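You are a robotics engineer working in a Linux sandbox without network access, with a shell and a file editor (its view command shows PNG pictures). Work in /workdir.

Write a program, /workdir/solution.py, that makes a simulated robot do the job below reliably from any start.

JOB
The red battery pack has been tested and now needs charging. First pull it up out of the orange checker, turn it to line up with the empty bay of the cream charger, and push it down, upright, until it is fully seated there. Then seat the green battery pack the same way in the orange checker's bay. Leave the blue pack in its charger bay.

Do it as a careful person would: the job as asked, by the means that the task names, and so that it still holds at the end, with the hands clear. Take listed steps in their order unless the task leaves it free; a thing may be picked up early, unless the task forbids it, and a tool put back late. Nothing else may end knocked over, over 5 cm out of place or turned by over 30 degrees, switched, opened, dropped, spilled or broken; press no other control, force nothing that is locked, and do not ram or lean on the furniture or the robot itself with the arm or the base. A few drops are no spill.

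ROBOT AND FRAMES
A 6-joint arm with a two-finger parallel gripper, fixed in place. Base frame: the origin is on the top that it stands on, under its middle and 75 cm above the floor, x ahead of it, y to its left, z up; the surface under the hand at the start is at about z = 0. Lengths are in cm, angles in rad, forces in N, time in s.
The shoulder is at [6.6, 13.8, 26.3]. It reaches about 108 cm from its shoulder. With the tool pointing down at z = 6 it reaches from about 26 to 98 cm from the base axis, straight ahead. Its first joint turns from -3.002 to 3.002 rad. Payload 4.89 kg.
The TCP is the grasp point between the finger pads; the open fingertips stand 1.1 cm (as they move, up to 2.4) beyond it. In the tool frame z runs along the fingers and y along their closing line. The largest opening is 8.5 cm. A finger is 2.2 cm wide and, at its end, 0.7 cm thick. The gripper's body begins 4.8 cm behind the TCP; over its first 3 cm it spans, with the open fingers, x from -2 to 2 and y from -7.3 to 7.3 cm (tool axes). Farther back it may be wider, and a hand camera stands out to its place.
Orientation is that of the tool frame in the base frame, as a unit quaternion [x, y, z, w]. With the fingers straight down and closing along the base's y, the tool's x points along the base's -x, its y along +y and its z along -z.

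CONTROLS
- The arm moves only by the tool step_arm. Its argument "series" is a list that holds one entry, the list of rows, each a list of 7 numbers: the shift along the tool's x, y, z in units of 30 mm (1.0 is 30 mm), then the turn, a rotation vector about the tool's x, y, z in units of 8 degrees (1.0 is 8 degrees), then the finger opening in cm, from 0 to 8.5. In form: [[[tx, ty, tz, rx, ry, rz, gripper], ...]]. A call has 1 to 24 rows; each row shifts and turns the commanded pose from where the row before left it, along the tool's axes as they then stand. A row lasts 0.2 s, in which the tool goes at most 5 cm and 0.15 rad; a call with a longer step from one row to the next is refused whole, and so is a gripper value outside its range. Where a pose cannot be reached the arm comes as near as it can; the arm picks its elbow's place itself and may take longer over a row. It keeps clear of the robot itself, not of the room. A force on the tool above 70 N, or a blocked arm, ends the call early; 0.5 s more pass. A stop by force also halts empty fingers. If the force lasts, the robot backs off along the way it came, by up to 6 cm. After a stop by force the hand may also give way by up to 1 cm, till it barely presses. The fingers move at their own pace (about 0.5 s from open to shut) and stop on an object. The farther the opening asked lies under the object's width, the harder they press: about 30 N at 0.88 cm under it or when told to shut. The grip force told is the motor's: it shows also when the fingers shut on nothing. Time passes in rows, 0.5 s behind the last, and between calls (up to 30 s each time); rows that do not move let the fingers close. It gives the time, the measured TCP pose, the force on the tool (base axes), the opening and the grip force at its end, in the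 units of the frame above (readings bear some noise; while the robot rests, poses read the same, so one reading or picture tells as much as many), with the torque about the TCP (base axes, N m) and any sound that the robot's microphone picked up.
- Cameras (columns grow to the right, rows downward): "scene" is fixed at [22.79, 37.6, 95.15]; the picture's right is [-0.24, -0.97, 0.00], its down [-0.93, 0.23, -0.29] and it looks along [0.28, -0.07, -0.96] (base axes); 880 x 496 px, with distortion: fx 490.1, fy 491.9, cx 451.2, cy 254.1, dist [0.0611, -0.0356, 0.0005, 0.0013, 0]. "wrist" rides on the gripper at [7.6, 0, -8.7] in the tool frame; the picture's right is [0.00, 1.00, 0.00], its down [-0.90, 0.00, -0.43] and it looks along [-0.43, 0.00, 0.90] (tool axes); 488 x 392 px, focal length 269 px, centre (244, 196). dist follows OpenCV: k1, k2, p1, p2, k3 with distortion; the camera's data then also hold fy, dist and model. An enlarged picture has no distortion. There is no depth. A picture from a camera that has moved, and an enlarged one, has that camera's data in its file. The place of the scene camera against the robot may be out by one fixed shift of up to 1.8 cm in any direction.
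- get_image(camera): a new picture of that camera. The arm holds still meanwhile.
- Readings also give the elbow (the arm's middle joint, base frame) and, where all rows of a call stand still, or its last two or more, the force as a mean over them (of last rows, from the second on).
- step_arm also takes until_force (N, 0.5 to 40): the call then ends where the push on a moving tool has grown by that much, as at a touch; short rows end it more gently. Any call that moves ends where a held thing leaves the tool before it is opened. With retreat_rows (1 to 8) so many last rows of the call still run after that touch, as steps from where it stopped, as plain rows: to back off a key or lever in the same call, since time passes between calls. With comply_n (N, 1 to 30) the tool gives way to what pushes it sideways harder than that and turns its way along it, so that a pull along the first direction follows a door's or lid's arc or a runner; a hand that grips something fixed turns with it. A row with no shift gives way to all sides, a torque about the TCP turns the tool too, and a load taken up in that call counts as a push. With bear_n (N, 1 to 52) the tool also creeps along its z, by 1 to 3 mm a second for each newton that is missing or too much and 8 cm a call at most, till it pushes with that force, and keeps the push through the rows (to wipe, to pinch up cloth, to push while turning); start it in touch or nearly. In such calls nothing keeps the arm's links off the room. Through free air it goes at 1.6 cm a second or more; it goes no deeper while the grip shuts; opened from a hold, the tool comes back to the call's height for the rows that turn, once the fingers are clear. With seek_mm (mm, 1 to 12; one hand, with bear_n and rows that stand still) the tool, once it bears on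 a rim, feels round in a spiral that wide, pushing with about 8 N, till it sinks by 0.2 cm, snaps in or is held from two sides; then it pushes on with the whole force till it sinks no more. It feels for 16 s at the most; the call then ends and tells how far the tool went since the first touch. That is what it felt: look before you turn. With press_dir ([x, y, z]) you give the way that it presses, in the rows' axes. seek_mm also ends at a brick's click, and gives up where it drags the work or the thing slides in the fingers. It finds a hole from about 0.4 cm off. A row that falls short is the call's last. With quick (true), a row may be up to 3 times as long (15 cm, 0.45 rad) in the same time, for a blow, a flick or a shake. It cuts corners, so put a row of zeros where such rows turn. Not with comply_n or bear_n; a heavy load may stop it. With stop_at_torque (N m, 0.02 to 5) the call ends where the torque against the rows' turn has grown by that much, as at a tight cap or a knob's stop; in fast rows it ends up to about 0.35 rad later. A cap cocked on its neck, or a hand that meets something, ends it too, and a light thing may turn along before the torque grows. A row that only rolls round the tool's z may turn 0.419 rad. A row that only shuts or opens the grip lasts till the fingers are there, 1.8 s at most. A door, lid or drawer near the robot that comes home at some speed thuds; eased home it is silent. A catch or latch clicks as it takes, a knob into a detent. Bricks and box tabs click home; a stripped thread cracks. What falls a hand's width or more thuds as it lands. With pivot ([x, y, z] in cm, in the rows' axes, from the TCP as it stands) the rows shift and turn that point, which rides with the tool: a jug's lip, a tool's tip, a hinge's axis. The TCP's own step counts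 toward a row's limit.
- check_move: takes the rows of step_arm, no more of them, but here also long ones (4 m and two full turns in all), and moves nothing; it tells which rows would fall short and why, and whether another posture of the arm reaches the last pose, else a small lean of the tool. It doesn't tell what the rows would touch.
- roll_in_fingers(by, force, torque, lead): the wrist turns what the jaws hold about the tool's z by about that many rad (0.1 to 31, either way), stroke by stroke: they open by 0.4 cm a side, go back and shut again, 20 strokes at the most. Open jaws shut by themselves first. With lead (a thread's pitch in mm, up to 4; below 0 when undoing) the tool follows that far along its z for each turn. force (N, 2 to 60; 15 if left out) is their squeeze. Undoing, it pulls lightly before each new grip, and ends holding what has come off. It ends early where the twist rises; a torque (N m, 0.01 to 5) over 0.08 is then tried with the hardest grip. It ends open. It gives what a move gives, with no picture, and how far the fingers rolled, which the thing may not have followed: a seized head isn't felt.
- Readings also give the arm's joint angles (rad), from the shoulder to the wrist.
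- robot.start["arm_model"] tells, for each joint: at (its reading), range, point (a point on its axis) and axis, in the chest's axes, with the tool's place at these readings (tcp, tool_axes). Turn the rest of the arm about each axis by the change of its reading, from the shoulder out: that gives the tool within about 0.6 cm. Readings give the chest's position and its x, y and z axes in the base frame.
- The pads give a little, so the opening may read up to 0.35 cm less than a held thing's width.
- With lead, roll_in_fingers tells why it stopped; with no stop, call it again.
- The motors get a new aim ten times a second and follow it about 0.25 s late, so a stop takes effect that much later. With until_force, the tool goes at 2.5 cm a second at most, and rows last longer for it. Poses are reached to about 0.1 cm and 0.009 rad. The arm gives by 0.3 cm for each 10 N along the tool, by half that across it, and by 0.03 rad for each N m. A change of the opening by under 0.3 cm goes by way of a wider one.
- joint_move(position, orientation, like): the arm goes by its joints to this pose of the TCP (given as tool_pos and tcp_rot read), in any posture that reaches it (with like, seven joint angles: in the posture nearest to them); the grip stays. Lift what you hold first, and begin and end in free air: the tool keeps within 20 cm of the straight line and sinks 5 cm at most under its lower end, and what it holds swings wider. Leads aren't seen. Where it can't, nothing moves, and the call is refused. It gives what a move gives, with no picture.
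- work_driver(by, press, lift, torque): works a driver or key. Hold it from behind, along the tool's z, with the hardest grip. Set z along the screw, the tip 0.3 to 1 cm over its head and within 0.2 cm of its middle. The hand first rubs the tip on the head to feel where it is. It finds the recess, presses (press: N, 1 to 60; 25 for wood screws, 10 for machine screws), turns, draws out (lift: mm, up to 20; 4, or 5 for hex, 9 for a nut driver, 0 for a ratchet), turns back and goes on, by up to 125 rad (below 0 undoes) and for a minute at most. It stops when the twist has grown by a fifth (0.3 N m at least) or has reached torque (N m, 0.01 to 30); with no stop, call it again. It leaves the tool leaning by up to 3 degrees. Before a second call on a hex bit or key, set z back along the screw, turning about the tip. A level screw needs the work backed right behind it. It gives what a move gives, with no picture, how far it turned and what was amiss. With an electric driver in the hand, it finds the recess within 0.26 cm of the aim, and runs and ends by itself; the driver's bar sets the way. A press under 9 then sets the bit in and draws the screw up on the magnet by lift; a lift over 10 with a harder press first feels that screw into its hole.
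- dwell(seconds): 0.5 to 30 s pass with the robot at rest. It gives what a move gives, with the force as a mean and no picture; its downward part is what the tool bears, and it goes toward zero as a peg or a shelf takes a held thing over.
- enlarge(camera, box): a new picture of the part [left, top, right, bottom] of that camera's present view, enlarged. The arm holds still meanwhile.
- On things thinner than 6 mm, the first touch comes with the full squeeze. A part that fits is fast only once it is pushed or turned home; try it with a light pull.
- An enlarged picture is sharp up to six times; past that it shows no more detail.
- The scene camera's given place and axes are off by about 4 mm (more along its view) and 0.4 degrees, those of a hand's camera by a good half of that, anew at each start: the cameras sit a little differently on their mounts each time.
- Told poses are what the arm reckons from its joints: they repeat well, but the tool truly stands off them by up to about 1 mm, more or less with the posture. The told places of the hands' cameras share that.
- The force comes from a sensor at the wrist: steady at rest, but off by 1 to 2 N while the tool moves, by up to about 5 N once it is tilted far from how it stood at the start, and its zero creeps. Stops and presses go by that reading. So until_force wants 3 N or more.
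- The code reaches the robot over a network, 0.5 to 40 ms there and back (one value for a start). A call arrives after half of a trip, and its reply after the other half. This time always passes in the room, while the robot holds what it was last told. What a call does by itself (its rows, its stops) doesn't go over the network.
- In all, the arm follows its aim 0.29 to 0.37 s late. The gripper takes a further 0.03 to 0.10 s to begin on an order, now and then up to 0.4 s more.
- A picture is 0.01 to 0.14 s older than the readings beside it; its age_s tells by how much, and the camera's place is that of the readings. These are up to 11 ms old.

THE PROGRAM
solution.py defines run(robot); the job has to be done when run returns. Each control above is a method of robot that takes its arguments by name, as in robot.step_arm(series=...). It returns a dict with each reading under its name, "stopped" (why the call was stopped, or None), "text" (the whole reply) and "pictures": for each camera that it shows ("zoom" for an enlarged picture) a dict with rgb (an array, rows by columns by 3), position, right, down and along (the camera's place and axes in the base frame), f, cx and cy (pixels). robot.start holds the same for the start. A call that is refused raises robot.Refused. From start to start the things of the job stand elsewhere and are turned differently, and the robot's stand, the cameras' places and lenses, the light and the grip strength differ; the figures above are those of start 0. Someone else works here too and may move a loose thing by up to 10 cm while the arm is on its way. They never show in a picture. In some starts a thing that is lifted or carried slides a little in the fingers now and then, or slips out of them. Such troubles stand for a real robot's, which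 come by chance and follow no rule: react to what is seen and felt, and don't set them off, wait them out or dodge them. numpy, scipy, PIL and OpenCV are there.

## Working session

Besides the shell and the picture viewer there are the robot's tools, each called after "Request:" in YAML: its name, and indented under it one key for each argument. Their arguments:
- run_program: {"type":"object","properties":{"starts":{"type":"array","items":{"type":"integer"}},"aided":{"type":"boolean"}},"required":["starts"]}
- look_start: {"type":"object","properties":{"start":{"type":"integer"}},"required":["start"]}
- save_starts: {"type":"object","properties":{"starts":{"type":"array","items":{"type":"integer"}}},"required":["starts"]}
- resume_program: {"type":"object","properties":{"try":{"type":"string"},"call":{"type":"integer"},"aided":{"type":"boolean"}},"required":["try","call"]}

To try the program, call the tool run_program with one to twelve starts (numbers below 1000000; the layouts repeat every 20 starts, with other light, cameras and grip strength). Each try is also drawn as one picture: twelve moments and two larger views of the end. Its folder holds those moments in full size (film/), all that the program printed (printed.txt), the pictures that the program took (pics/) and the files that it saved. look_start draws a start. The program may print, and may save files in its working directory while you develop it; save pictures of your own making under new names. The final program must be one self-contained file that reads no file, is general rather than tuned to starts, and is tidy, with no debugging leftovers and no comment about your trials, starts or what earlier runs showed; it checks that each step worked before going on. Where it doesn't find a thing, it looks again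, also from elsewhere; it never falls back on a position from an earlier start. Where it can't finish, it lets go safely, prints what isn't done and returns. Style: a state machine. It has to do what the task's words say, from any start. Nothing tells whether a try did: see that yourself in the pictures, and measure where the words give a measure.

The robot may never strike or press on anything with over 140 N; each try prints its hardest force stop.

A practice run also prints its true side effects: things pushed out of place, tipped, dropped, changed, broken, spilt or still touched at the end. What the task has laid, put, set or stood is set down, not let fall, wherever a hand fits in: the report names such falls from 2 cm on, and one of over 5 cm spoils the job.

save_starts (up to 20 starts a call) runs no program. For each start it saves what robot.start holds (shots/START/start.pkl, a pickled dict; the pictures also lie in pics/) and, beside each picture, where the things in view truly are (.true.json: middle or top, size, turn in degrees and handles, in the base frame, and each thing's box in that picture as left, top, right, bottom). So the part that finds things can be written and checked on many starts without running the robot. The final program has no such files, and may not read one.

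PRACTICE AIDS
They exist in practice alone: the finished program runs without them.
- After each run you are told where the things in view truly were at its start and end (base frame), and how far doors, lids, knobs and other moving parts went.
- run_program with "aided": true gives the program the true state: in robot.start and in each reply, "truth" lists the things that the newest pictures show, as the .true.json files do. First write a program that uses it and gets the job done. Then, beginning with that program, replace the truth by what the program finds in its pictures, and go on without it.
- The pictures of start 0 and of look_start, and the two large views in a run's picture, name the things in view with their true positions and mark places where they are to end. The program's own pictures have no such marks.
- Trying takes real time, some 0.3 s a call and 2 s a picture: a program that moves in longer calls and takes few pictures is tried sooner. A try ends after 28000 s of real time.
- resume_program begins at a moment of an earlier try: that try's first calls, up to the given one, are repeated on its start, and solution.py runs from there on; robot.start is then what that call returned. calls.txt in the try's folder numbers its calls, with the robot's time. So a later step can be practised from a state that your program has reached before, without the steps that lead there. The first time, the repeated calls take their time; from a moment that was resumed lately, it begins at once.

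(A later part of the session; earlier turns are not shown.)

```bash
    return shifted(pack, max(CARRY_HEIGHT - lowest_point(pack), 0) * Z)


def hovering(tool):
    return at_height(tool, max(HOVER_HEIGHT, tool[2, 3] + 4))


def heading_and_lean(tool):
    """A tool orientation as a turn about the vertical and a lean that rides with that turn."""
    lean = swing(-Z, tool[:3, 2])
    heading = yaw_of(turn(-lean) @ tool[:3, :3] @ TOOL_DOWN)
    return heading, turn(-heading * Z) @ lean


def grasps_of(pack):
    """The ways to take a pack at that pose from above, the plainest first."""
    grasps, floor = [], lowest_point(pack)
    rises = (0, 1.0) if pack[2, 3] - floor > 1.7 and tilt_of(pack) > 0.5 else (0,)
    for axis, sign in product((1, 0, 2), (1, -1)):
        closing, width = sign * pack[:3, axis], 2 * PACK_HALF[axis]
        if abs(closing[2]) > 0.72:
            continue
        down, tip = unit(closing[2] * closing - Z), tip_reach(width)
        stations = (0.0,) if axis == 2 else (1.0, 2.0, 0.0, -1.0, -2.0)
        for lean, (rank, station), rise in product(range(-45, 46, 5), enumerate(stations), rises):
            forward = turn(closing * lean * DEG) @ down
            tool = pose(apply(pack, station * Z) - (tip - PAD_DEPTH) * forward,
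                        np.column_stack([np.cross(closing, forward), closing, forward]))
            tips = apply(tool, list(product((-1.1, 1.1), (-width / 2, width / 2), [tip])))
            tool = shifted(tool, (max(floor + 0.3 - tips[:, 2].min(), 0) + rise) * Z)
            cost = abs(lean) / 15 + rank + rise + 3 * abs(closing[2]) + (0.5, 0, 5)[axis]
            for spare, extra in ((2.6, 0), (1.1, 2)):
                grasps.append(Grasp(inverse(pack) @ tool, width, min(width + spare, FULL_OPENING),
                                    cost + extra))
    return sorted(grasps, key=lambda grasp: grasp.cost)


class Bench:
    """What is known of the things on the bench, and the planning of moves among them."""

    def __init__(self, kinematics):
        self.kinematics = kinematics
        self.checker, self.charger = new_checker(), new_charger()
        self.packs = {}
        self.overviews = []
        self.failed_grasps = []

    @property
    def devices(self):
        return [device for device in (self.checker, self.charger) if device.frame is not None]

    def pack_boxes(self, without=None):
        return [pack_box(frame) for colour, frame in self.packs.items() if colour != without]

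    def boxes(self, without=None, hollow=True):
        return [box for d in self.devices for box in d.boxes(hollow=hollow)] + self.pack_boxes(without)

    def beyond_area(self, points):
        """For each point, the level offset by which it lies outside the work area.

        That is the triangle between the robot and the two devices. Tall things that the cameras
        haven't measured may stand round it, so the hand and the wrist stay near it.
        """
        points = np.atleast_2d(points)[:, :2]
        corners = np.array([self.kinematics.shoulder[:2], self.checker.seat(0)[:2, 3],
                            self.charger.seat(self.charger.free_bay)[:2, 3]])
        sides = list(zip(corners, np.roll(corners, -1, axis=0)))
        offsets = np.array([points - nearest_on_segment(points, a, b) for a, b in sides])
        hands = np.array([np.sign((points - a) @ ((b - a)[::-1] * [-1, 1])) for a, b in sides])
        nearest = offsets[np.linalg.norm(offsets, axis=2).argmin(0), np.arange(len(points))]
        return nearest * (np.abs(hands.sum(0)) < 3)[:, None]

    def overhang(self, points):
        return np.linalg.norm(self.beyond_area(points), axis=1).max()

    def hand_fits(self, tool, grasp, solids):
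        """Whether the hand can come straight down to that pose, and shut or open there."""
        posture = self.kinematics.posture(tool)
        if not posture or not self.kinematics.posture(hovering(tool)) or posture[1][:, 2].min() < 13:
            return False
        hand = apply(tool, np.vstack([hand_points(grasp.opening), hand_points(grasp.width)]))
        own = self.overhang(tool[:3, 3])
        if (hand[:, 2].min() < 0.1 or self.overhang(hand[::3]) > max(HAND_ROOM, own + 9)
                or self.overhang(posture[1]) > max(WRIST_ROOM, own + 2)):
            return False
        low = hand[hand[:, 2] < 10]
        swept = np.vstack([low, low + 1.5 * Z, tool[None, :3, 3]])
        return all(box.gap(swept) > 0.15 and box.gap(posture[1]) > 8 for box in solids)

    def free_spots(self, near, without, count=6):
        """Places of bare bench inside the work area, nearest first and well apart from each other."""
        steps = np.arange(-40, 41, 2.0)
        points = np.array([[near[0] + x, near[1] + y, 0] for x, y in product(steps, steps)])
        ranges = np.linalg.norm((points - self.kinematics.shoulder)[:, :2], axis=1)
        inside = np.linalg.norm(self.beyond_area(points), axis=1) < 4
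        points = points[inside & (ranges > 38) & (ranges < self.kinematics.span + 6)]
        spots, solids = [], self.boxes(without, hollow=False)
        for point in sorted(points, key=lambda point: np.linalg.norm((point - near)[:2])):
            if (len(spots) < count and all(np.linalg.norm(point - spot) > 5 for spot in spots)
                    and all(box.gap(point) > 5 for box in solids)):
                verdicts = (is_bare(view, point, solids) for view in reversed(self.overviews))
                if next((verdict for verdict in verdicts if verdict is not None), False):
                    spots.append(point)
        return spots

    def resting_place(self, pack, grasp, rests, spots, solids):
        """The nearest pose on the bench, in one of these attitudes, that this grasp can leave it in."""
        options = []
        for spot, rest, yaw in product(spots, rests, YAWS):
            goal = pose(spot + np.abs(rest[2]) @ PACK_HALF * Z, yaw @ rest)
            tool = goal @ grasp.tool
            # A lying pack's head points at the robot, since it is taken up from that side next.
            handy = goal[2, 2] > 0.9 or (tool[2, 2] < -0.55 and abs(tool[2, 1]) < 0.1
                                         and goal[:3, 2] @ unit(self.kinematics.shoulder - spot) > 0.6)
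            if handy:
                options.append((distance(pack, goal) + 5 * twist(pack, goal), goal))
        for _, goal in sorted(options, key=lambda option: option[0]):
            if self.hand_fits(goal @ grasp.tool, grasp, solids):
                return goal
        return None

    def plan(self, colour, seat):
        """How to get the pack into the seat; failing that, upright; failing that, to a better place."""
        pack, solids = self.packs[colour], self.boxes(colour, hollow=False)

        def usable(grasp):
            tool = pack @ grasp.tool
            return (all(distance(tool, old) > 0.7 or twist(tool, old) > 0.3 or grasp.opening < opening
                        for old, opening in self.failed_grasps)
                    and self.hand_fits(tool, grasp, solids))

        def wrist_travel(grasp):
            start, end = (self.kinematics.posture(frame @ grasp.tool)[0] for frame in (pack, seat))
            return abs(end - start) + 0.5 * abs(end)

        grasps = grasps_of(pack)
        direct = [g for g in grasps if g.width == 2 * PACK_HALF[1] and g.slant < 32 * DEG
                  and g.tool[2, 3] > 1.5 and usable(g) and self.hand_fits(seat @ g.tool, g, solids)]
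        if direct:
            return Plan(min(direct, key=lambda g: g.cost + 0.5 * wrist_travel(g)), seat, True)

        spots = self.free_spots(pack[:3, 3], colour)
        raising = [g for g in grasps if g.slant < 72 * DEG and g.tool[2, 3] > 0]
        for candidates, rests in ((raising, RESTS[:1]), (grasps, RESTS[1:5])):
            for grasp in islice(filter(usable, candidates), 40):
                goal = self.resting_place(pack, grasp, rests, spots, solids)
                if goal is not None:
                    return Plan(grasp, goal, False)
        return None

    def path_is_clear(self, path, load, solids):
        """Whether the arm can follow the path, with the points of the load off the things."""
        postures = [self.kinematics.posture(tool, slack=0.3) for tool in path[1:]]
        if not all(postures) or np.abs(np.diff([p[0] for p in postures])).max(initial=0) > 1:
            return False
        housings = np.array([p[1] for p in postures])
        if housings[..., 2].min() < 12:
            return False
        points = [apply(tool, load) for tool in path]
        swept = np.vstack(points)
        swept = np.vstack([swept[swept[:, 2] < 11], points[0]])
        return all(box.gap(swept) >= min(0.8, box.gap(points[0]) - 0.1, box.gap(points[-1]) - 0.1)
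                   for box in solids)

    def route(self, start, goal, opening, carried=None, in_hand=None):
        """A clear path of tool poses. A carried pack is kept from over controls and other packs."""
        load, solids = hand_points(opening), self.boxes(carried, hollow=False)
        a, b = start[:3, 3], goal[:3, 3]
        avoided = []
        if carried:
            grid = np.array(list(product((-1, 0, 1), (-1, 1), (-1, -0.5, 0, 0.5, 1)))) * PACK_HALF
            load = np.vstack([load, apply(in_hand, grid)])
            avoided = [apply(device.frame, [*device.control, 0])[:2] for device in self.devices]
            avoided += [frame[:2, 3] for colour, frame in self.packs.items() if colour != carried]

        def detour(via):
            cost = np.linalg.norm(via - a) + np.linalg.norm(b - via)
            for spot, end in product(avoided, (a, b)):
                wanted = min(6.5, np.linalg.norm(a[:2] - spot), np.linalg.norm(b[:2] - spot))
                cost += 4 * max(wanted - np.linalg.norm(nearest_on_segment(spot, end[:2], via[:2]) - spot), 0)
            return cost

        aside = unit(np.cross(b - a, Z))
        vias = sorted((a + share * (b - a) + offset * aside
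                       for offset, share in product((0, -3, 3, -6, 6, -9, 9), (0.5, 0.15, 0.85))), key=detour)
        (heading, lean), (end_heading, end_lean) = heading_and_lean(start), heading_and_lean(goal)
        short = wrap(end_heading - heading)
        spins = (short, short - np.copysign(2 * np.pi, short))
        for rise, via, spin, timing in product((0, 3, 6), vias[:4], spins, TIMINGS):
            count = int(max(detour(via) / 2, abs(spin) / 0.1, np.linalg.norm(end_lean - lean) / 0.1)) + 2
            bend = np.clip(np.linalg.norm(via - a) / (np.linalg.norm(via - a) + np.linalg.norm(b - via) + 1e-9), 0.01, 0.99)
            path = [start]
            for share in np.linspace(0, 1, min(count, 60) if timing == TIMINGS[0] else min(2 * count, 90)):
                moved, turned = (np.interp(share, (0, 0.5, 1), (0, middle, 1)) for middle in timing)
                position = [np.interp(moved, (0, bend, 1), values) for values in zip(a, via, b)]
                rotation = turn((heading + turned * spin) * Z) @ turn(lean + turned * (end_lean - lean))
                path.append(pose(position + rise * Z, rotation @ TOOL_DOWN))
            if self.path_is_clear(path + [goal], load, solids):
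                return path[1:] + [goal]
        return None


# How much of the shift and of the turn is done halfway: both together, turn first, shift first.
TIMINGS = ((0.5, 0.5), (0, 1), (1, 0))

E
sed -i 's/from itertools import product/from itertools import islice, product/; s/^    frame: np.ndarray = None/    frame: np.ndarray = None\n    free_bay: int = 0/' 1_geometry.py
cat > 5_job.py <<'E'

# ------------------------------------------------------------------------------------------------
# The state machine
# ------------------------------------------------------------------------------------------------

SURVEY_HEIGHT, INSPECT_HEIGHT = 27.0, 15.0
DEVICE_SUPPORT, PACK_SUPPORT = 0.65, 0.5  # the share of a model's edges that has to be seen
LEAST_HOLD = 1.5  # how far a pack has to reach in between the pads to be carried
TOUCH_FORCE, SEAT_FORCE, PULL_FORCE = 6.0, 10.0, 25.0
SEAT_TOLERANCE = 0.9
SEAT_OFFSETS = ((0, 0), (0, 0), (0.25, 0), (-0.25, 0), (0, 0.25), (0, -0.25), (0.5, 0), (-0.5, 0))


class State(Enum):
    FIND_DEVICES = auto()
    CALIBRATE = auto()
    MEASURE_CHARGER = auto()
    FIND_PACK = auto()
    PLAN = auto()
    GRASP = auto()
    LIFT = auto()
    CARRY = auto()
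    INSERT = auto()
    PRESS = auto()
    SET_DOWN = auto()
    RECOVER = auto()
    CHECK_SEAT = auto()
    FINAL_CHECK = auto()
    DONE = auto()


MOST_VISITS = {State.FIND_DEVICES: 4, State.FINAL_CHECK: 3}
MOST_VISITS_OTHERWISE = 30


class Job:
    """Each state is the method of its name; it checks its own result and gives the next state."""

    def __init__(self, robot):
        self.robot, self.arm = robot, Arm(robot)
        self.kinematics = Kinematics(robot.start)
        self.bench = Bench(self.kinematics)
        self.targets = {"red": self.bench.charger, "green": self.bench.checker}
        self.to_seat = list(self.targets)
        self.visits = Counter()
        self.course = None  # the plan that is being carried out
        self.in_hand = None  # the held pack's pose in the tool frame
        self.misses = 0

    def run(self):
        state = State.FIND_DEVICES
        try:
            while state is not State.DONE:
                self.visits[state] += 1
                if self.visits[state] > MOST_VISITS.get(state, MOST_VISITS_OTHERWISE):
                    raise Stuck(f"too many tries at {state.name}")
                state = getattr(self, state.name.lower())()
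            print("Done: the red pack is seated in the charger and the green pack in the checker.")
        except (Stuck, self.robot.Refused) as reason:
            self.give_up(reason)

    @property
    def colour(self):
        return self.to_seat[0]

    def seat_of(self, colour):
        return self.targets[colour].seat(self.targets[colour].free_bay)

    # Moving

    def travel(self, goal):
        """Take the empty hand to a pose over the things; True if it got there."""
        for _ in range(2):
            path = None if goal is None else self.bench.route(self.arm.tool, goal, self.arm.opening)
            if path is None:
                return False
            if self.arm.follow(path, TRAVEL_SPEED):
                return True
        return False

    def rise(self):
        tool = self.arm.tool
        if tool[2, 3] < HOVER_HEIGHT - 0.3:
            self.arm.follow([at_height(tool, HOVER_HEIGHT)], CARRY_SPEED)

    def over(self, point, height, bearing):
        """A tool pose over a point, or as near to it as the work area allows."""
        outside = self.bench.beyond_area(point)[0]
        position = point[:2] - unit(outside) * max(np.linalg.norm(outside) - 8, 0)
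        return self.kinematics.pointing_down([*position, height],
                                             self.kinematics.azimuth(position) + bearing * DEG)

    def move_pack(self, goal, speed, until_force=None):
        return self.arm.follow([goal @ inverse(self.in_hand)], speed, until_force)

    def carry_to(self, goal):
        path = self.bench.route(self.arm.tool, goal @ inverse(self.in_hand), self.course.grasp.width,
                                self.colour, self.in_hand)
        return path is not None and self.arm.follow(path, CARRY_SPEED)

    def release(self):
        self.bench.packs[self.colour] = self.held_pack
        self.arm.set_opening(self.course.grasp.opening)
        if self.arm.width < self.course.grasp.opening - 0.4:
            self.arm.set_opening(self.course.grasp.opening)
        self.in_hand = None
        self.rise()

    # Sensing

    @property
    def held_pack(self):
        return self.arm.tool @ self.in_hand

    def is_holding(self):
        return abs(self.arm.width - self.course.grasp.width) < 0.5

    def hold_is_poor(self):
        return tip_reach(self.arm.width) - apply(self.in_hand, PACK_CORNERS)[:, 2].min() < LEAST_HOLD

    def check_hold(self, side_play=0.04):
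        """Measure how the pack sits in the fingers; False if it is no longer there."""
        if not self.is_holding():
            return False
        pack = self.held_pack
        corners = apply(pack, PACK_CORNERS)
        view = self.arm.look_closely(np.vstack([corners, corners - 3 * Z]))
        pads = self.arm.tool @ pose((tip_reach(self.arm.width) - PAD_DEPTH) * Z)
        seen, support = fit_held_pack(view, self.colour, pack, pads, side_play,
                                      self.bench.boxes(self.colour))
        if support > 0.3:
            self.in_hand = inverse(self.arm.tool) @ seen
        return True

    def overview(self):
        view = self.arm.look()
        self.bench.overviews.append(view)
        return view

    def look_at_device(self, device):
        hx, hy = device.half
        corners = list(product((-hx, hx), (-hy, hy), (0, RIM_HEIGHT)))
        return self.arm.look_closely(apply(device.frame, corners))

    def track_device(self, device):
        """Measure a device's pose from where the hand is, also if it has been moved."""
        others = self.bench.pack_boxes()
        if self.in_hand is not None:
            others = self.bench.pack_boxes(self.colour) + [pack_box(self.held_pack)]
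        frame, support = fit_device([self.look_at_device(device)], device, device.frame, others)
        if support < DEVICE_SUPPORT:
            view = self.arm.look()
            frame, support = fit_device([view], device, match_device(view, device, device.frame[:3, 3], 14), others)
            if support < DEVICE_SUPPORT:
                return False
        for colour, pack in self.bench.packs.items():
            if any(distance(pack, device.seat(bay)) < 1 for bay in range(len(device.bays))):
                self.bench.packs[colour] = frame @ inverse(device.frame) @ pack
        device.frame = frame
        return True

    def track_pack(self, colour, expected, leeway):
        """Measure a resting pack from where the hand is; False unless it is about as expected."""
        view = self.arm.look_closely(apply(expected, PACK_CORNERS))
        pack, support = fit_pack([view], colour, [expected], ON_BENCH, self.bench.boxes(colour))
        if support < PACK_SUPPORT or distance(pack, expected) > leeway or twist(pack, expected) > 0.2:
            return False
        self.bench.packs[colour] = pack
        return True

    def sightings(self, view, colour, near=None):
        """Rough poses of what may be that pack, in or near the work area or else near a point."""
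        def wanted(point):
            if near is not None:
                return np.linalg.norm((point - near)[:2]) < 14
            return self.bench.overhang(point) < 28

        return [pack for pack, score in spot_packs(view, colour, self.bench.boxes(colour), wanted)
                if score > 2 * LEAST_PACK_AREA]

    def search(self, colour):
        """Yield places where the pack may be: its last one, then those seen from one vantage after another."""
        centre = self.bench.checker.frame[:3, 3]
        if colour in self.bench.packs:
            centre = self.bench.packs.pop(colour)[:3, 3]
            yield centre
        outward = turn(self.kinematics.azimuth(centre) * Z)
        for ahead, aside, bearing in ((-14, 0, 0), (0, 0, 90), (-28, 0, 90), (0, 0, -90), (-28, 0, -90),
                                      (5, -15, 0), (5, 15, 0)):
            if self.travel(self.over(centre + outward @ [ahead, aside, 0], SURVEY_HEIGHT, bearing)):
                for pack in self.sightings(self.overview(), colour)[:2]:
                    yield pack[:3, 3]
        for pack in self.sightings(self.arm.look("scene"), colour):
            yield pack[:3, 3]

    def inspect(self, colour, place):
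        """Look at a place from two sides; the pose of the pack if it is at or near that place."""
        boxes, views, middles = self.bench.boxes(colour), [], []

        def worth(tool):
            view = self.arm.view_from(tool)
            around = place + np.array(list(product((-3, 0, 3), (-3, 0, 3), (0, 2))))
            apart = min((angle_between(view.eye - place, old.eye - place) for old in views), default=0)
            return view.shows(around, boxes).mean() + 4 * min(apart, 0.45) - 0.1 * twist(tool, self.arm.tool)

        for _ in range(3):
            tools = [self.over(place, INSPECT_HEIGHT, bearing) for bearing in range(-150, 151, 30)]
            if not self.travel(max((tool for tool in tools if tool is not None), key=worth, default=None)):
                return None
            seen = self.sightings(self.overview(), colour, place)
            if not seen:
                return None
            if views and np.linalg.norm((seen[0][:3, 3] - place)[:2]) > 3:
                views, middles = [], []
            place = seen[0][:3, 3]
            views.append(self.arm.look_closely(place + 4.5 * np.vstack([np.eye(3), -np.eye(3)])))
            middles.append(place)
            if len(views) > 1:
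                rough = pose(crossing(views, middles), seen[0][:3, :3])
                pack, support = fit_loose_pack(views, colour, rough, boxes)
                if support > PACK_SUPPORT:
                    return settled(pack)
        return None

    # States

    def find_devices(self):
        """Find the checker and the charger with the scene camera, swinging the arm aside if need be."""
        home, shoulder = self.arm.tool, pose(self.kinematics.shoulder)
        swings = (0, 25, -25) if self.visits[State.FIND_DEVICES] == 1 else (25, 0)
        missing = [self.bench.checker, self.bench.charger]
        for angle in swings:
            aside = shoulder @ pose(rotation=turn(angle * DEG * Z)) @ inverse(shoulder) @ home
            if distance(aside, self.arm.tool) > 1 and not self.travel(aside):
                continue
            view = self.arm.look("scene")
            for device in list(missing):
                frame, support = fit_device([view], device, match_device(view, device, shoulder[:3, 3], 105))
                if support > DEVICE_SUPPORT:
                    device.frame = frame
                    missing.remove(device)
            if not missing:
                return State.CALIBRATE
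        raise Stuck(f"the {missing[0].name} was not found")

    def calibrate(self):
        """Look at the checker from three sides, to learn both its pose and the wrist camera's."""
        checker, calibration = self.bench.checker, self.arm.calibrations["wrist"]
        if not self.travel(self.over(checker.frame[:3, 3], SURVEY_HEIGHT, -90)):
            return State.FIND_DEVICES
        view = self.arm.look()
        wood, points = view.from_above(checker.frame[:3, 3], 14, 0.0, 0.5)
        gains = calibration.gains * BENCH_RGB / np.median(wood[view.shows(points)], axis=0)
        calibration.gains = gains / gains.mean()
        self.bench.packs["red"] = checker.seat(0)
        if not self.track_device(checker):
            return State.FIND_DEVICES
        self.note_green_pack()
        views = []
        for bearing in (-90, 0, 90):
            if self.travel(self.over(checker.frame[:3, 3], HOVER_HEIGHT, bearing)):
                views.append(self.look_at_device(checker))
        frame, support = fit_device(views, checker, checker.frame, self.bench.pack_boxes(), calibration)
        if len(views) < 2 or support < 0.8:
            calibration.mount = pose()
            return State.FIND_DEVICES
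        checker.frame = frame
        self.bench.packs["red"] = checker.seat(0)
        return State.MEASURE_CHARGER

    def note_green_pack(self):
        """Keep the green pack's rough place, so that the red one is carried round it."""
        for pack in self.sightings(self.overview(), "green")[:1]:
            self.bench.packs["green"] = pack

    def measure_charger(self):
        """Measure the charger from near by and see which of its bays holds the blue pack."""
        charger = self.bench.charger
        for bearing in (0, -60, 60):
            if not (self.travel(self.over(charger.frame[:3, 3], INSPECT_HEIGHT, bearing))
                    and self.track_device(charger)):
                continue
            self.note_green_pack()
            seats = [charger.seat(bay) for bay in (0, 1)]
            patch = PackPatch(self.bench.overviews[-1], "blue", between(*seats, 0.5)[:3, 3], 9, charger.boxes())
            blue = score_poses([patch], seats)
            if blue.max() > LEAST_PACK_AREA:
                charger.free_bay, self.bench.packs["blue"] = int(blue.argmin()), seats[blue.argmax()]
                return State.FIND_PACK
        return State.FIND_DEVICES

    def find_pack(self):
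        for _ in range(2):
            tried = []
            for place in self.search(self.colour):
                if sum(np.linalg.norm((place - old)[:2]) < 4 for old in tried) < 2:
                    tried.append(place)
                    pack = self.inspect(self.colour, place)
                    if pack is not None:
                        self.bench.packs[self.colour] = pack
                        return State.PLAN
        raise Stuck(f"the {self.colour} pack was not found")

    def plan(self):
        self.course = self.bench.plan(self.colour, self.seat_of(self.colour))
        if self.course is None:
            raise Stuck(f"the hand can't get at the {self.colour} pack where it is")
        return State.GRASP

    def grasp(self):
        """Come down round the pack, seeing before and after that it is still in its place, and grip it."""
        grasp, packs, colour = self.course.grasp, self.bench.packs, self.colour
        self.arm.opening = grasp.opening
        if self.travel(hovering(packs[colour] @ grasp.tool)):
            if not self.track_pack(colour, packs[colour], leeway=1.0):
                return State.RECOVER
            tool = packs[colour] @ grasp.tool
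            if self.arm.follow([hovering(tool), tool], FEEL_SPEED, TOUCH_FORCE):
                if not self.track_pack(colour, packs[colour], leeway=0.6):
                    return State.RECOVER
                self.arm.set_opening(0)
                if self.is_holding():
                    self.in_hand = squared_by_pads(inverse(self.arm.tool) @ packs[colour])
                    self.misses = 0
                    seat = self.seat_of(colour)
                    at_home = distance(self.held_pack, seat) < 0.7 and twist(self.held_pack, seat) < 0.3
                    return State.PRESS if at_home else State.LIFT
        self.bench.failed_grasps.append((packs[colour] @ grasp.tool, grasp.opening))
        return State.RECOVER

    def lift(self):
        """Pull the pack straight up till it clears the bays; put it back if the hold has become poor."""
        source = self.held_pack
        for _ in range(3):
            free = self.move_pack(at_carry_height(self.held_pack), FEEL_SPEED, PULL_FORCE)
            if not self.check_hold():
                return State.RECOVER
            if not free or self.hold_is_poor():
                break
            if lowest_point(self.held_pack) > CARRY_HEIGHT - 0.4:
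                return State.CARRY
        self.course = Plan(self.course.grasp, at_height(self.held_pack, source[2, 3]), False)
        return State.SET_DOWN

    def carry(self):
        """Bring the pack over its goal, turning it on the way; beside a bay, check the hold once more."""
        if not self.course.into_bay:
            arrived = self.carry_to(at_carry_height(self.course.goal))
            if not self.check_hold(side_play=0.5):
                return State.RECOVER
            return State.SET_DOWN if arrived else self.put_aside()
        seat = at_carry_height(self.seat_of(self.colour))
        others = [pack for colour, pack in self.bench.packs.items() if colour != self.colour]
        beside = min((seat @ pose(offset) for offset in (6.5 * X, -6.5 * X, 5.5 * Y)), key=lambda stop: (
            distance(stop, self.held_pack) + 50 * any(distance(stop, pack) < 7.5 for pack in others)
            + 100 * (self.kinematics.posture(stop @ inverse(self.in_hand)) is None)))
        arrived = distance(self.held_pack, seat) < 2 or self.carry_to(beside)
        if not self.check_hold():
            return State.RECOVER
        if not arrived or self.hold_is_poor():
            return self.put_aside()
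        return State.INSERT

    def put_aside(self):
        """Change course to the nearest bare place, to take the pack afresh from there."""
        pack, grasp = self.held_pack, replace(self.course.grasp, tool=inverse(self.in_hand))
        goal = self.bench.resting_place(pack, grasp, RESTS[:5], self.bench.free_spots(pack[:3, 3], self.colour),
                                        self.bench.boxes(self.colour, hollow=False))
        if goal is None or not self.carry_to(at_carry_height(goal)):
            goal = shifted(self.held_pack, -lowest_point(self.held_pack) * Z)
        self.course = Plan(grasp, goal, False)
        return State.SET_DOWN if self.is_holding() else State.RECOVER

    def insert(self):
        """Line the pack up over the bay, as both are seen now, and lower it till it touches."""
        above = at_carry_height(self.seat_of(self.colour))
        path = [pack @ inverse(self.in_hand) for pack in (at_carry_height(self.held_pack), above)]
        arrived = self.arm.follow(path, FEEL_SPEED, TOUCH_FORCE)
        if not self.check_hold():
            return State.RECOVER
        if self.misses >= len(SEAT_OFFSETS):
            return self.put_aside()
        offset = pose([*SEAT_OFFSETS[self.misses], 0])
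        self.misses += 1
        if not arrived:
            return State.INSERT
        if not self.track_device(self.targets[self.colour]):
            self.move_pack(shifted(above, 6 * Z), CARRY_SPEED)
            self.track_device(self.targets[self.colour])
            return State.INSERT
        seat = self.seat_of(self.colour) @ offset
        if distance(at_carry_height(seat), above) > 1.5:
            return State.INSERT
        path = [at_height(seat, self.held_pack[2, 3]), shifted(seat, -(SEAT_TOLERANCE + 0.5) * Z)]
        self.arm.follow([pack @ inverse(self.in_hand) for pack in path], CREEP_SPEED, TOUCH_FORCE)
        if not self.check_hold():
            return State.RECOVER
        return State.PRESS if self.held_pack[2, 3] < seat[2, 3] + SEAT_TOLERANCE else State.INSERT

    def press(self):
        """Push down in small steps till the bay's floor pushes back firmly, then ease off and let go."""
        unloaded = min(self.arm.force[2], 1.0)
        for _ in range(6):
            self.arm.follow([shifted(self.arm.tool, -0.55 * Z)], CREEP_SPEED)
            if not self.is_holding():
                return State.RECOVER
            if self.arm.force[2] - unloaded > SEAT_FORCE:
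                self.release()
                return State.CHECK_SEAT
        return State.RECOVER

    def set_down(self):
        goal = self.course.goal
        path = [at_height(goal, self.held_pack[2, 3]), shifted(goal, -1.5 * Z)]
        self.arm.follow([pack @ inverse(self.in_hand) for pack in path], CREEP_SPEED, TOUCH_FORCE - 2)
        self.release()
        self.arm.set_opening(FULL_OPENING)
        return State.FIND_PACK

    def recover(self):
        """After a lost or missed pack: open, draw back and look for it anew."""
        if self.in_hand is not None:
            print(f"The {self.colour} pack slipped out of the fingers; looking for it.")
            self.bench.packs[self.colour] = at_height(self.held_pack, PACK_HALF[2])
            self.in_hand = None
        self.arm.set_opening(max(self.course.grasp.opening, self.arm.width + 0.5 * (self.arm.opening == 0)))
        self.rise()
        self.arm.set_opening(FULL_OPENING)
        return State.FIND_PACK

    def check_seat(self):
        seated = self.track_pack(self.colour, self.seat_of(self.colour), leeway=0.6)
        self.arm.set_opening(FULL_OPENING)
        if seated:
            self.to_seat.pop(0)
        return State.FIND_PACK if self.to_seat else State.FINAL_CHECK

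    def final_check(self):
        """See from above that both packs are in their bays, and leave the hand well clear of them."""
        for colour, device in self.targets.items():
            for bearing in (0, -60, 60):
                if (self.travel(self.over(self.seat_of(colour)[:3, 3], INSPECT_HEIGHT, bearing))
                        and self.track_device(device) and self.track_pack(colour, self.seat_of(colour), 0.6)):
                    break
            else:
                self.to_seat.append(colour)
        if self.to_seat:
            return State.FIND_PACK
        self.travel(self.over(self.bench.checker.frame[:3, 3], SURVEY_HEIGHT, 0))
        return State.DONE

    def give_up(self, reason):
        try:
            if self.in_hand is not None and self.put_aside() is State.SET_DOWN:
                self.set_down()
            self.rise()
        except self.robot.Refused as refusal:
            print(f"The hand could not be drawn back: {refusal}")
        undone = [f"the {colour} pack is not seated in the {self.targets[colour].name}" for colour in self.to_seat]
        print(f"Not done ({reason}): {'; '.join(undone) or 'the last check is missing'}.")


def run(robot):
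    Job(robot).run()
E
python3 - <<'E'
p='1_geometry.py'; s=open(p).read()
s=s.replace("from copy import copy","from collections import Counter\nfrom copy import copy").replace("import dataclass, field","import dataclass, field, replace").replace("@dataclass\nclass Device","@dataclass(eq=False)\nclass Device")
s=s.replace('''def tip_reach(''','''def squared_by_pads(pack):
    """A pack's pose in the tool frame once the shutting pads have centred and squared it."""
    across = max(np.vstack([pack[:3, :3].T, -pack[:3, :3].T]), key=lambda axis: axis[1])
    return pose(pack[:3, 3] * [1, 0, 1], turn(swing(across, Y)) @ pack[:3, :3])


def tip_reach(''')
open(p,'w').write(s)
p='2_vision.py'; s=open(p).read()
s=s.replace("the device's top: that pose and its likeness.","the device's top.").replace("turn(yaw * Z)), likeness)\n    return best\n","turn(yaw * Z)), likeness)\n    return best[0]\n")
open(p,'w').write(s)
E
cd /workdir; cat > dev/harness.py <<'E'


# ---- development harness ----
import pickle, time, traceback
np.set_printoptions(precision=2, suppress=True, linewidth=200)
_LOG = open('log.txt', 'w')
def log(*a): print(*a, file=_LOG, flush=True)
def _fmt(x):
    if isinstance(x, np.ndarray) and x.shape == (4, 4): return f"<{x[:3,3]} yaw {yaw_of(x)/DEG:.0f} tilt {tilt_of(x)/DEG:.0f}>"
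    if isinstance(x, (tuple, list)): return '(' + ', '.join(_fmt(y) for y in x[:4]) + ')'
    if isinstance(x, (float, np.floating)): return f"{x:.2f}"
    if isinstance(x, Plan): return f"plan bay={x.into_bay} w={x.grasp.width} open={x.grasp.opening:.1f} slant={x.grasp.slant/DEG:.0f} at={x.grasp.tool[:3,3]} goal={_fmt(x.goal)}"
    return str(x)
class _Robot:
    def __init__(s, r): s.r = r; s.start = r.start; s.Refused = r.Refused; s.n = 0; s.truth = r.start.get('truth'); s.shown = None
    def _t(s, r):
        if r.get('truth'):
            t = [(x['centre'], x['yaw'], x['tilt']) for x in r['truth'] if x['name'] == 'battery pack'][:2]
            if t != s.shown: log('        TRUE', t); s.shown = t
    def step_arm(s, **k):
        r = s.r.step_arm(**k); s.n += 1; s.last = r
        log('     step', s.n, len(k['series'][0]), 't', r['clock'], r['tool_pos'], 'F', r['ft_force'], 'w', r['gripper_width'], r['gripper_force'], (r['stopped'] or '')[:50], [l[:90] for l in r['text'].split('\n') if 'reach' in l or 'sound' in l or 'heard' in l] or '')
        return r
    def _p(s, r):
        s.n += 1; s._t(r); return r
    def get_image(s, **k): return s._p(s.r.get_image(**k))
    def enlarge(s, **k): return s._p(s.r.enlarge(**k))
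def _trace(owner, name, dump=False):
    f = owner[name] if isinstance(owner, dict) else getattr(owner, name)
    def g(*a, **k):
        t0 = time.process_time(); r = f(*a, **k)
        log('   ', name, f'#{_R.n}', _fmt(r), f'{time.process_time()-t0:.1f}s')
        if dump: _dump(f'{_R.n:03d}_{name}.pkl', a)
        return r
    if isinstance(owner, dict): owner[name] = g
    else: setattr(owner, name, g)
def _plain(x):
    if isinstance(x, (View, Box, Calibration, Device, Bench, Kinematics)): return ('@', type(x).__name__, {k: _plain(v) for k, v in x.__dict__.items() if not (k == 'rgb' and isinstance(x, View))})
    if isinstance(x, (list, tuple)): return type(x)(_plain(y) for y in x)
    return None if callable(x) else x
def _dump(n, a): pickle.dump(_plain(a), open(n, 'wb'))
for _n in ('fit_device', 'fit_pack', 'fit_held_pack', 'spot_packs'): _trace(globals(), _n, True)
_trace(Bench, 'plan', True)
_SEQ = []
def _state(st):
    f = getattr(Job, st.name.lower())
    def g(self):
        log(st.name); _SEQ.append(st.name[:4].lower()); return f(self)
    setattr(Job, st.name.lower(), g)
for _s in State:
    if _s is not State.DONE: _state(_s)
def run(robot):
    global _R
    _R = _Robot(robot)
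    try: Job(_R).run()
    except Exception: log(traceback.format_exc()); print(traceback.format_exc()[-600:])
    print(' '.join(_SEQ[3:]))
E
cat > dev/build.sh <<'E'
cd /workdir; cat dev/parts/*.py > dev/sol.py
case "$1" in
 dev) cat dev/sol.py dev/harness.py $2 > solution.py;;
 final) cp dev/sol.py solution.py;;
esac
python3 -c "import sys; sys.path.insert(0,'dev'); import sol"
E
sh dev/build.sh dev
```

```text
(no output)
```

Request:
run_program:
  starts: [9,10]
  aided: true

```text
start 9: the program ran to its end; ended at 99 s after 65 calls; force stops 0; side effects: none; picture: runs/006_start9/film.png
truly, at the start (base frame, cm): battery pack middle [8.0, 84.2, 5.2], turned 0.0 degrees; second charger bay top [28.2, 92.0, 1.6], turned -90.0 degrees; battery pack middle [10.6, 55.8, 3.6], turned 67.0 degrees; checker bay top [8.0, 84.2, 1.6], turned 0.0 degrees; bench scale tare button middle [17.4, 63.0, 1.9], slid to -0.0 (shut 0.0, open 0.2); checker button middle [8.0, 78.2, 1.8], slid to -0.0 (shut 0.0, open 0.2); pack checker middle [8.0, 81.6, 1.9], turned 0.0 degrees
truly, at the end (base frame, cm): battery pack middle [8.0, 84.2, 5.2], turned 0.0 degrees; second charger bay top [28.2, 92.0, 1.6], turned -90.0 degrees; battery pack middle [10.6, 55.8, 3.6], turned 67.0 degrees; checker bay top [8.0, 84.2, 1.6], turned 0.0 degrees; pack checker middle [8.0, 81.6, 1.9], turned 0.0 degrees; checker button middle [8.0, 78.2, 1.8], slid to -0.0 (shut 0.0, open 0.2); charger switch middle [24.2, 91.3, 2.2], slid to 0.0 (shut 0.0, open 1.0); battery pack middle [28.2, 98.0, 5.2], turned -90.0 degrees; pack charger middle [26.1, 95.0, 1.9], turned -90.0 degrees; bench scale middle [26.0, 68.5, 0.9], turned -90.0 degrees; pack charger plug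 middle [31.0, 110.8, 12.0], turned 0.0 degrees; pack charger cord middle [29.7, 107.2, 2.6]
truly, parts that move: bench scale tare button slides from 0 (shut) to 2 (open) mm: -0 at the start, -0 to -0 on the way, -0 at the end; checker button slides from 0 (shut) to 2 (open) mm: -0 at the start, -0 to -0 on the way, -0 at the end; charger switch slides from 0 (shut) to 10 (open) mm: 0 at the start, 0 to 0 on the way, 0 at the end; soldering station switch slides from 0 (shut) to 10 (open) mm: 0 at the start, 0 to 0 on the way, 0 at the end; heat dial turns from 0 (shut) to 180 (open) degrees: 0 at the start, 0 to 0 on the way, 0 at the end; top second parts cabinet drawer slides from 0 (shut) to 125 (open) mm: 0 at the start, 0 to 0 on the way, 0 at the end; top third parts cabinet drawer slides from 0 (shut) to 125 (open) mm: 0 at the start, 0 to 0 on the way, 0 at the end
Not done (the red pack was not found): the red pack is not seated in the charger; the green pack is not seated in the checker.
find

start 10: the program ran to its end; ended at 187 s after 114 calls; force stops 0; side effects: none; picture: runs/006_start10/film.png
truly, at the start (base frame, cm): battery pack middle [8.0, 74.2, 5.2], turned 0.0 degrees; second charger bay top [28.2, 82.0, 1.6], turned -90.0 degrees; battery pack middle [0.6, 45.0, 3.6], turned 175.0 degrees; checker bay top [8.0, 74.2, 1.6], turned 0.0 degrees; checker button middle [8.0, 68.2, 1.8], slid to -0.0 (shut 0.0, open 0.2); bench scale tare button middle [17.4, 53.0, 1.9], slid to -0.0 (shut 0.0, open 0.2); pack checker middle [8.0, 71.6, 1.9], turned 0.0 degrees; bench scale middle [26.0, 58.5, 0.9], turned -90.0 degrees; charger switch middle [24.2, 81.3, 2.2], slid to 0.0 (shut 0.0, open 1.0); iron cord middle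 [26.7, 39.0, 0.7]
truly, at the end (base frame, cm): battery pack middle [8.0, 74.2, 5.2], turned 0.0 degrees; second charger bay top [28.2, 82.0, 1.6], turned -90.0 degrees; battery pack middle [0.6, 45.0, 3.6], turned 175.0 degrees; checker bay top [8.0, 74.2, 1.6], turned 0.0 degrees; pack checker middle [8.0, 71.6, 1.9], turned 0.0 degrees; checker button middle [8.0, 68.2, 1.8], slid to -0.0 (shut 0.0, open 0.2); charger switch middle [24.2, 81.3, 2.2], slid to 0.0 (shut 0.0, open 1.0); battery pack middle [28.2, 88.0, 5.2], turned -90.0 degrees; pack charger middle [26.1, 85.0, 1.9], turned -90.0 degrees; bench scale middle [26.0, 58.5, 0.9], turned -90.0 degrees; pack charger plug middle [31.0, 100.8, 12.0], turned 0.0 degrees; pack charger cord middle [29.7, 97.2, 2.6]
truly, parts that move: checker button slides from 0 (shut) to 2 (open) mm: -0 at the start, -0 to -0 on the way, -0 at the end; bench scale tare button slides from 0 (shut) to 2 (open) mm: -0 at the start, -0 to -0 on the way, -0 at the end; charger switch slides from 0 (shut) to 10 (open) mm: 0 at the start, 0 to 0 on the way, 0 at the end; top drawer unit drawer slides from 0 (shut) to 455 (open) mm: 0 at the start, 0 to 0 on the way, 0 at the end; second second parts cabinet drawer slides from 0 (shut) to 125 (open) mm: 0 at the start, 0 to 0 on the way, 0 at the end; heat dial turns from 0 (shut) to 180 (open) degrees: 0 at the start, 0 to 0 on the way, 0 at the end; soldering station switch slides from 0 (shut) to 10 (open) mm: 0 at the start, 0 to 0 on the way, 0 at the end; sprung jaw of the board holder slides from 0 (shut) to 14 (open) mm: 3.8 at the start, 3.8 to 3.8 on the way, 3.8 at the end
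Not done (the red pack was not found): the red pack is not seated in the charger; the green pack is not seated in the checker.
find cali meas find cali meas find
```

```bash
cd /workdir; ls; ls dev dev/parts runs; wc -l dev/parts/*; cat dev/build.sh; cat dev/harness.py
```

```text
dev
pics
runs
shots
solution.py
start0
dev:
a.png
b.png
base.py
build.sh
col.py
harness.py
m0.png
m1.png
m2.png
m3.png
m4.png
mont.py
ortho.py
parts
sol.py
t_dims.py
t_hand.py
t_scene.py
t_wrist.py
tab.py
util.py

dev/parts:
1_geometry.py
2_vision.py
3_arm.py
4_plan.py
5_job.py

runs:
002_start0
003_start1
003_start10
003_start2
003_start3
003_start4
003_start5
003_start6
003_start7
003_start8
003_start9
004_start9
005_start4
006_start10
006_start9
  322 dev/parts/1_geometry.py
  361 dev/parts/2_vision.py
  137 dev/parts/3_arm.py
  239 dev/parts/4_plan.py
  464 dev/parts/5_job.py
 1523 total
cd /workdir; cat dev/parts/*.py > dev/sol.py
case "$1" in
 dev) cat dev/sol.py dev/harness.py $2 > solution.py;;
 final) cp dev/sol.py solution.py;;
esac
python3 -c "import sys; sys.path.insert(0,'dev'); import sol"


# ---- development harness ----
import pickle, time, traceback
np.set_printoptions(precision=2, suppress=True, linewidth=200)
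_LOG = open('log.txt', 'w')
def log(*a): print(*a, file=_LOG, flush=True)
def _fmt(x):
    if isinstance(x, np.ndarray) and x.shape == (4, 4): return f"<{x[:3,3]} yaw {yaw_of(x)/DEG:.0f} tilt {tilt_of(x)/DEG:.0f}>"
    if isinstance(x, (tuple, list)): return '(' + ', '.join(_fmt(y) for y in x[:4]) + ')'
    if isinstance(x, (float, np.floating)): return f"{x:.2f}"
    if isinstance(x, Plan): return f"plan bay={x.into_bay} w={x.grasp.width} open={x.grasp.opening:.1f} slant={x.grasp.slant/DEG:.0f} at={x.grasp.tool[:3,3]} goal={_fmt(x.goal)}"
    return str(x)
class _Robot:
    def __init__(s, r): s.r = r; s.start = r.start; s.Refused = r.Refused; s.n = 0; s.truth = r.start.get('truth'); s.shown = None
    def _t(s, r):
        if r.get('truth'):
            t = [(x['centre'], x['yaw'], x['tilt']) for x in r['truth'] if x['name'] == 'battery pack'][:2]
            if t != s.shown: log('        TRUE', t); s.shown = t
    def step_arm(s, **k):
        r = s.r.step_arm(**k); s.n += 1; s.last = r
        log('     step', s.n, len(k['series'][0]), 't', r['clock'], r['tool_pos'], 'F', r['ft_force'], 'w', r['gripper_width'], r['gripper_force'], (r['stopped'] or '')[:50], [l[:90] for l in r['text'].split('\n') if 'reach' in l or 'sound' in l or 'heard' in l] or '')
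        return r
    def _p(s, r):
        s.n += 1; s._t(r); return r
    def get_image(s, **k): return s._p(s.r.get_image(**k))
    def enlarge(s, **k): return s._p(s.r.enlarge(**k))
def _trace(owner, name, dump=False):
    f = owner[name] if isinstance(owner, dict) else getattr(owner, name)
    def g(*a, **k):
        t0 = time.process_time(); r = f(*a, **k)
        log('   ', name, f'#{_R.n}', _fmt(r), f'{time.process_time()-t0:.1f}s')
        if dump: _dump(f'{_R.n:03d}_{name}.pkl', a)
        return r
    if isinstance(owner, dict): owner[name] = g
    else: setattr(owner, name, g)
def _plain(x):
    if isinstance(x, (View, Box, Calibration, Device, Bench, Kinematics)): return ('@', type(x).__name__, {k: _plain(v) for k, v in x.__dict__.items() if not (k == 'rgb' and isinstance(x, View))})
    if isinstance(x, (list, tuple)): return type(x)(_plain(y) for y in x)
    return None if callable(x) else x
def _dump(n, a): pickle.dump(_plain(a), open(n, 'wb'))
for _n in ('fit_device', 'fit_pack', 'fit_held_pack', 'spot_packs'): _trace(globals(), _n, True)
_trace(Bench, 'plan', True)
_SEQ = []
def _state(st):
    f = getattr(Job, st.name.lower())
    def g(self):
        log(st.name); _SEQ.append(st.name[:4].lower()); return f(self)
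    setattr(Job, st.name.lower(), g)
for _s in State:
    if _s is not State.DONE: _state(_s)
def run(robot):
    global _R
    _R = _Robot(robot)
    try: Job(_R).run()
    except Exception: log(traceback.format_exc()); print(traceback.format_exc()[-600:])
    print(' '.join(_SEQ[3:]))
```

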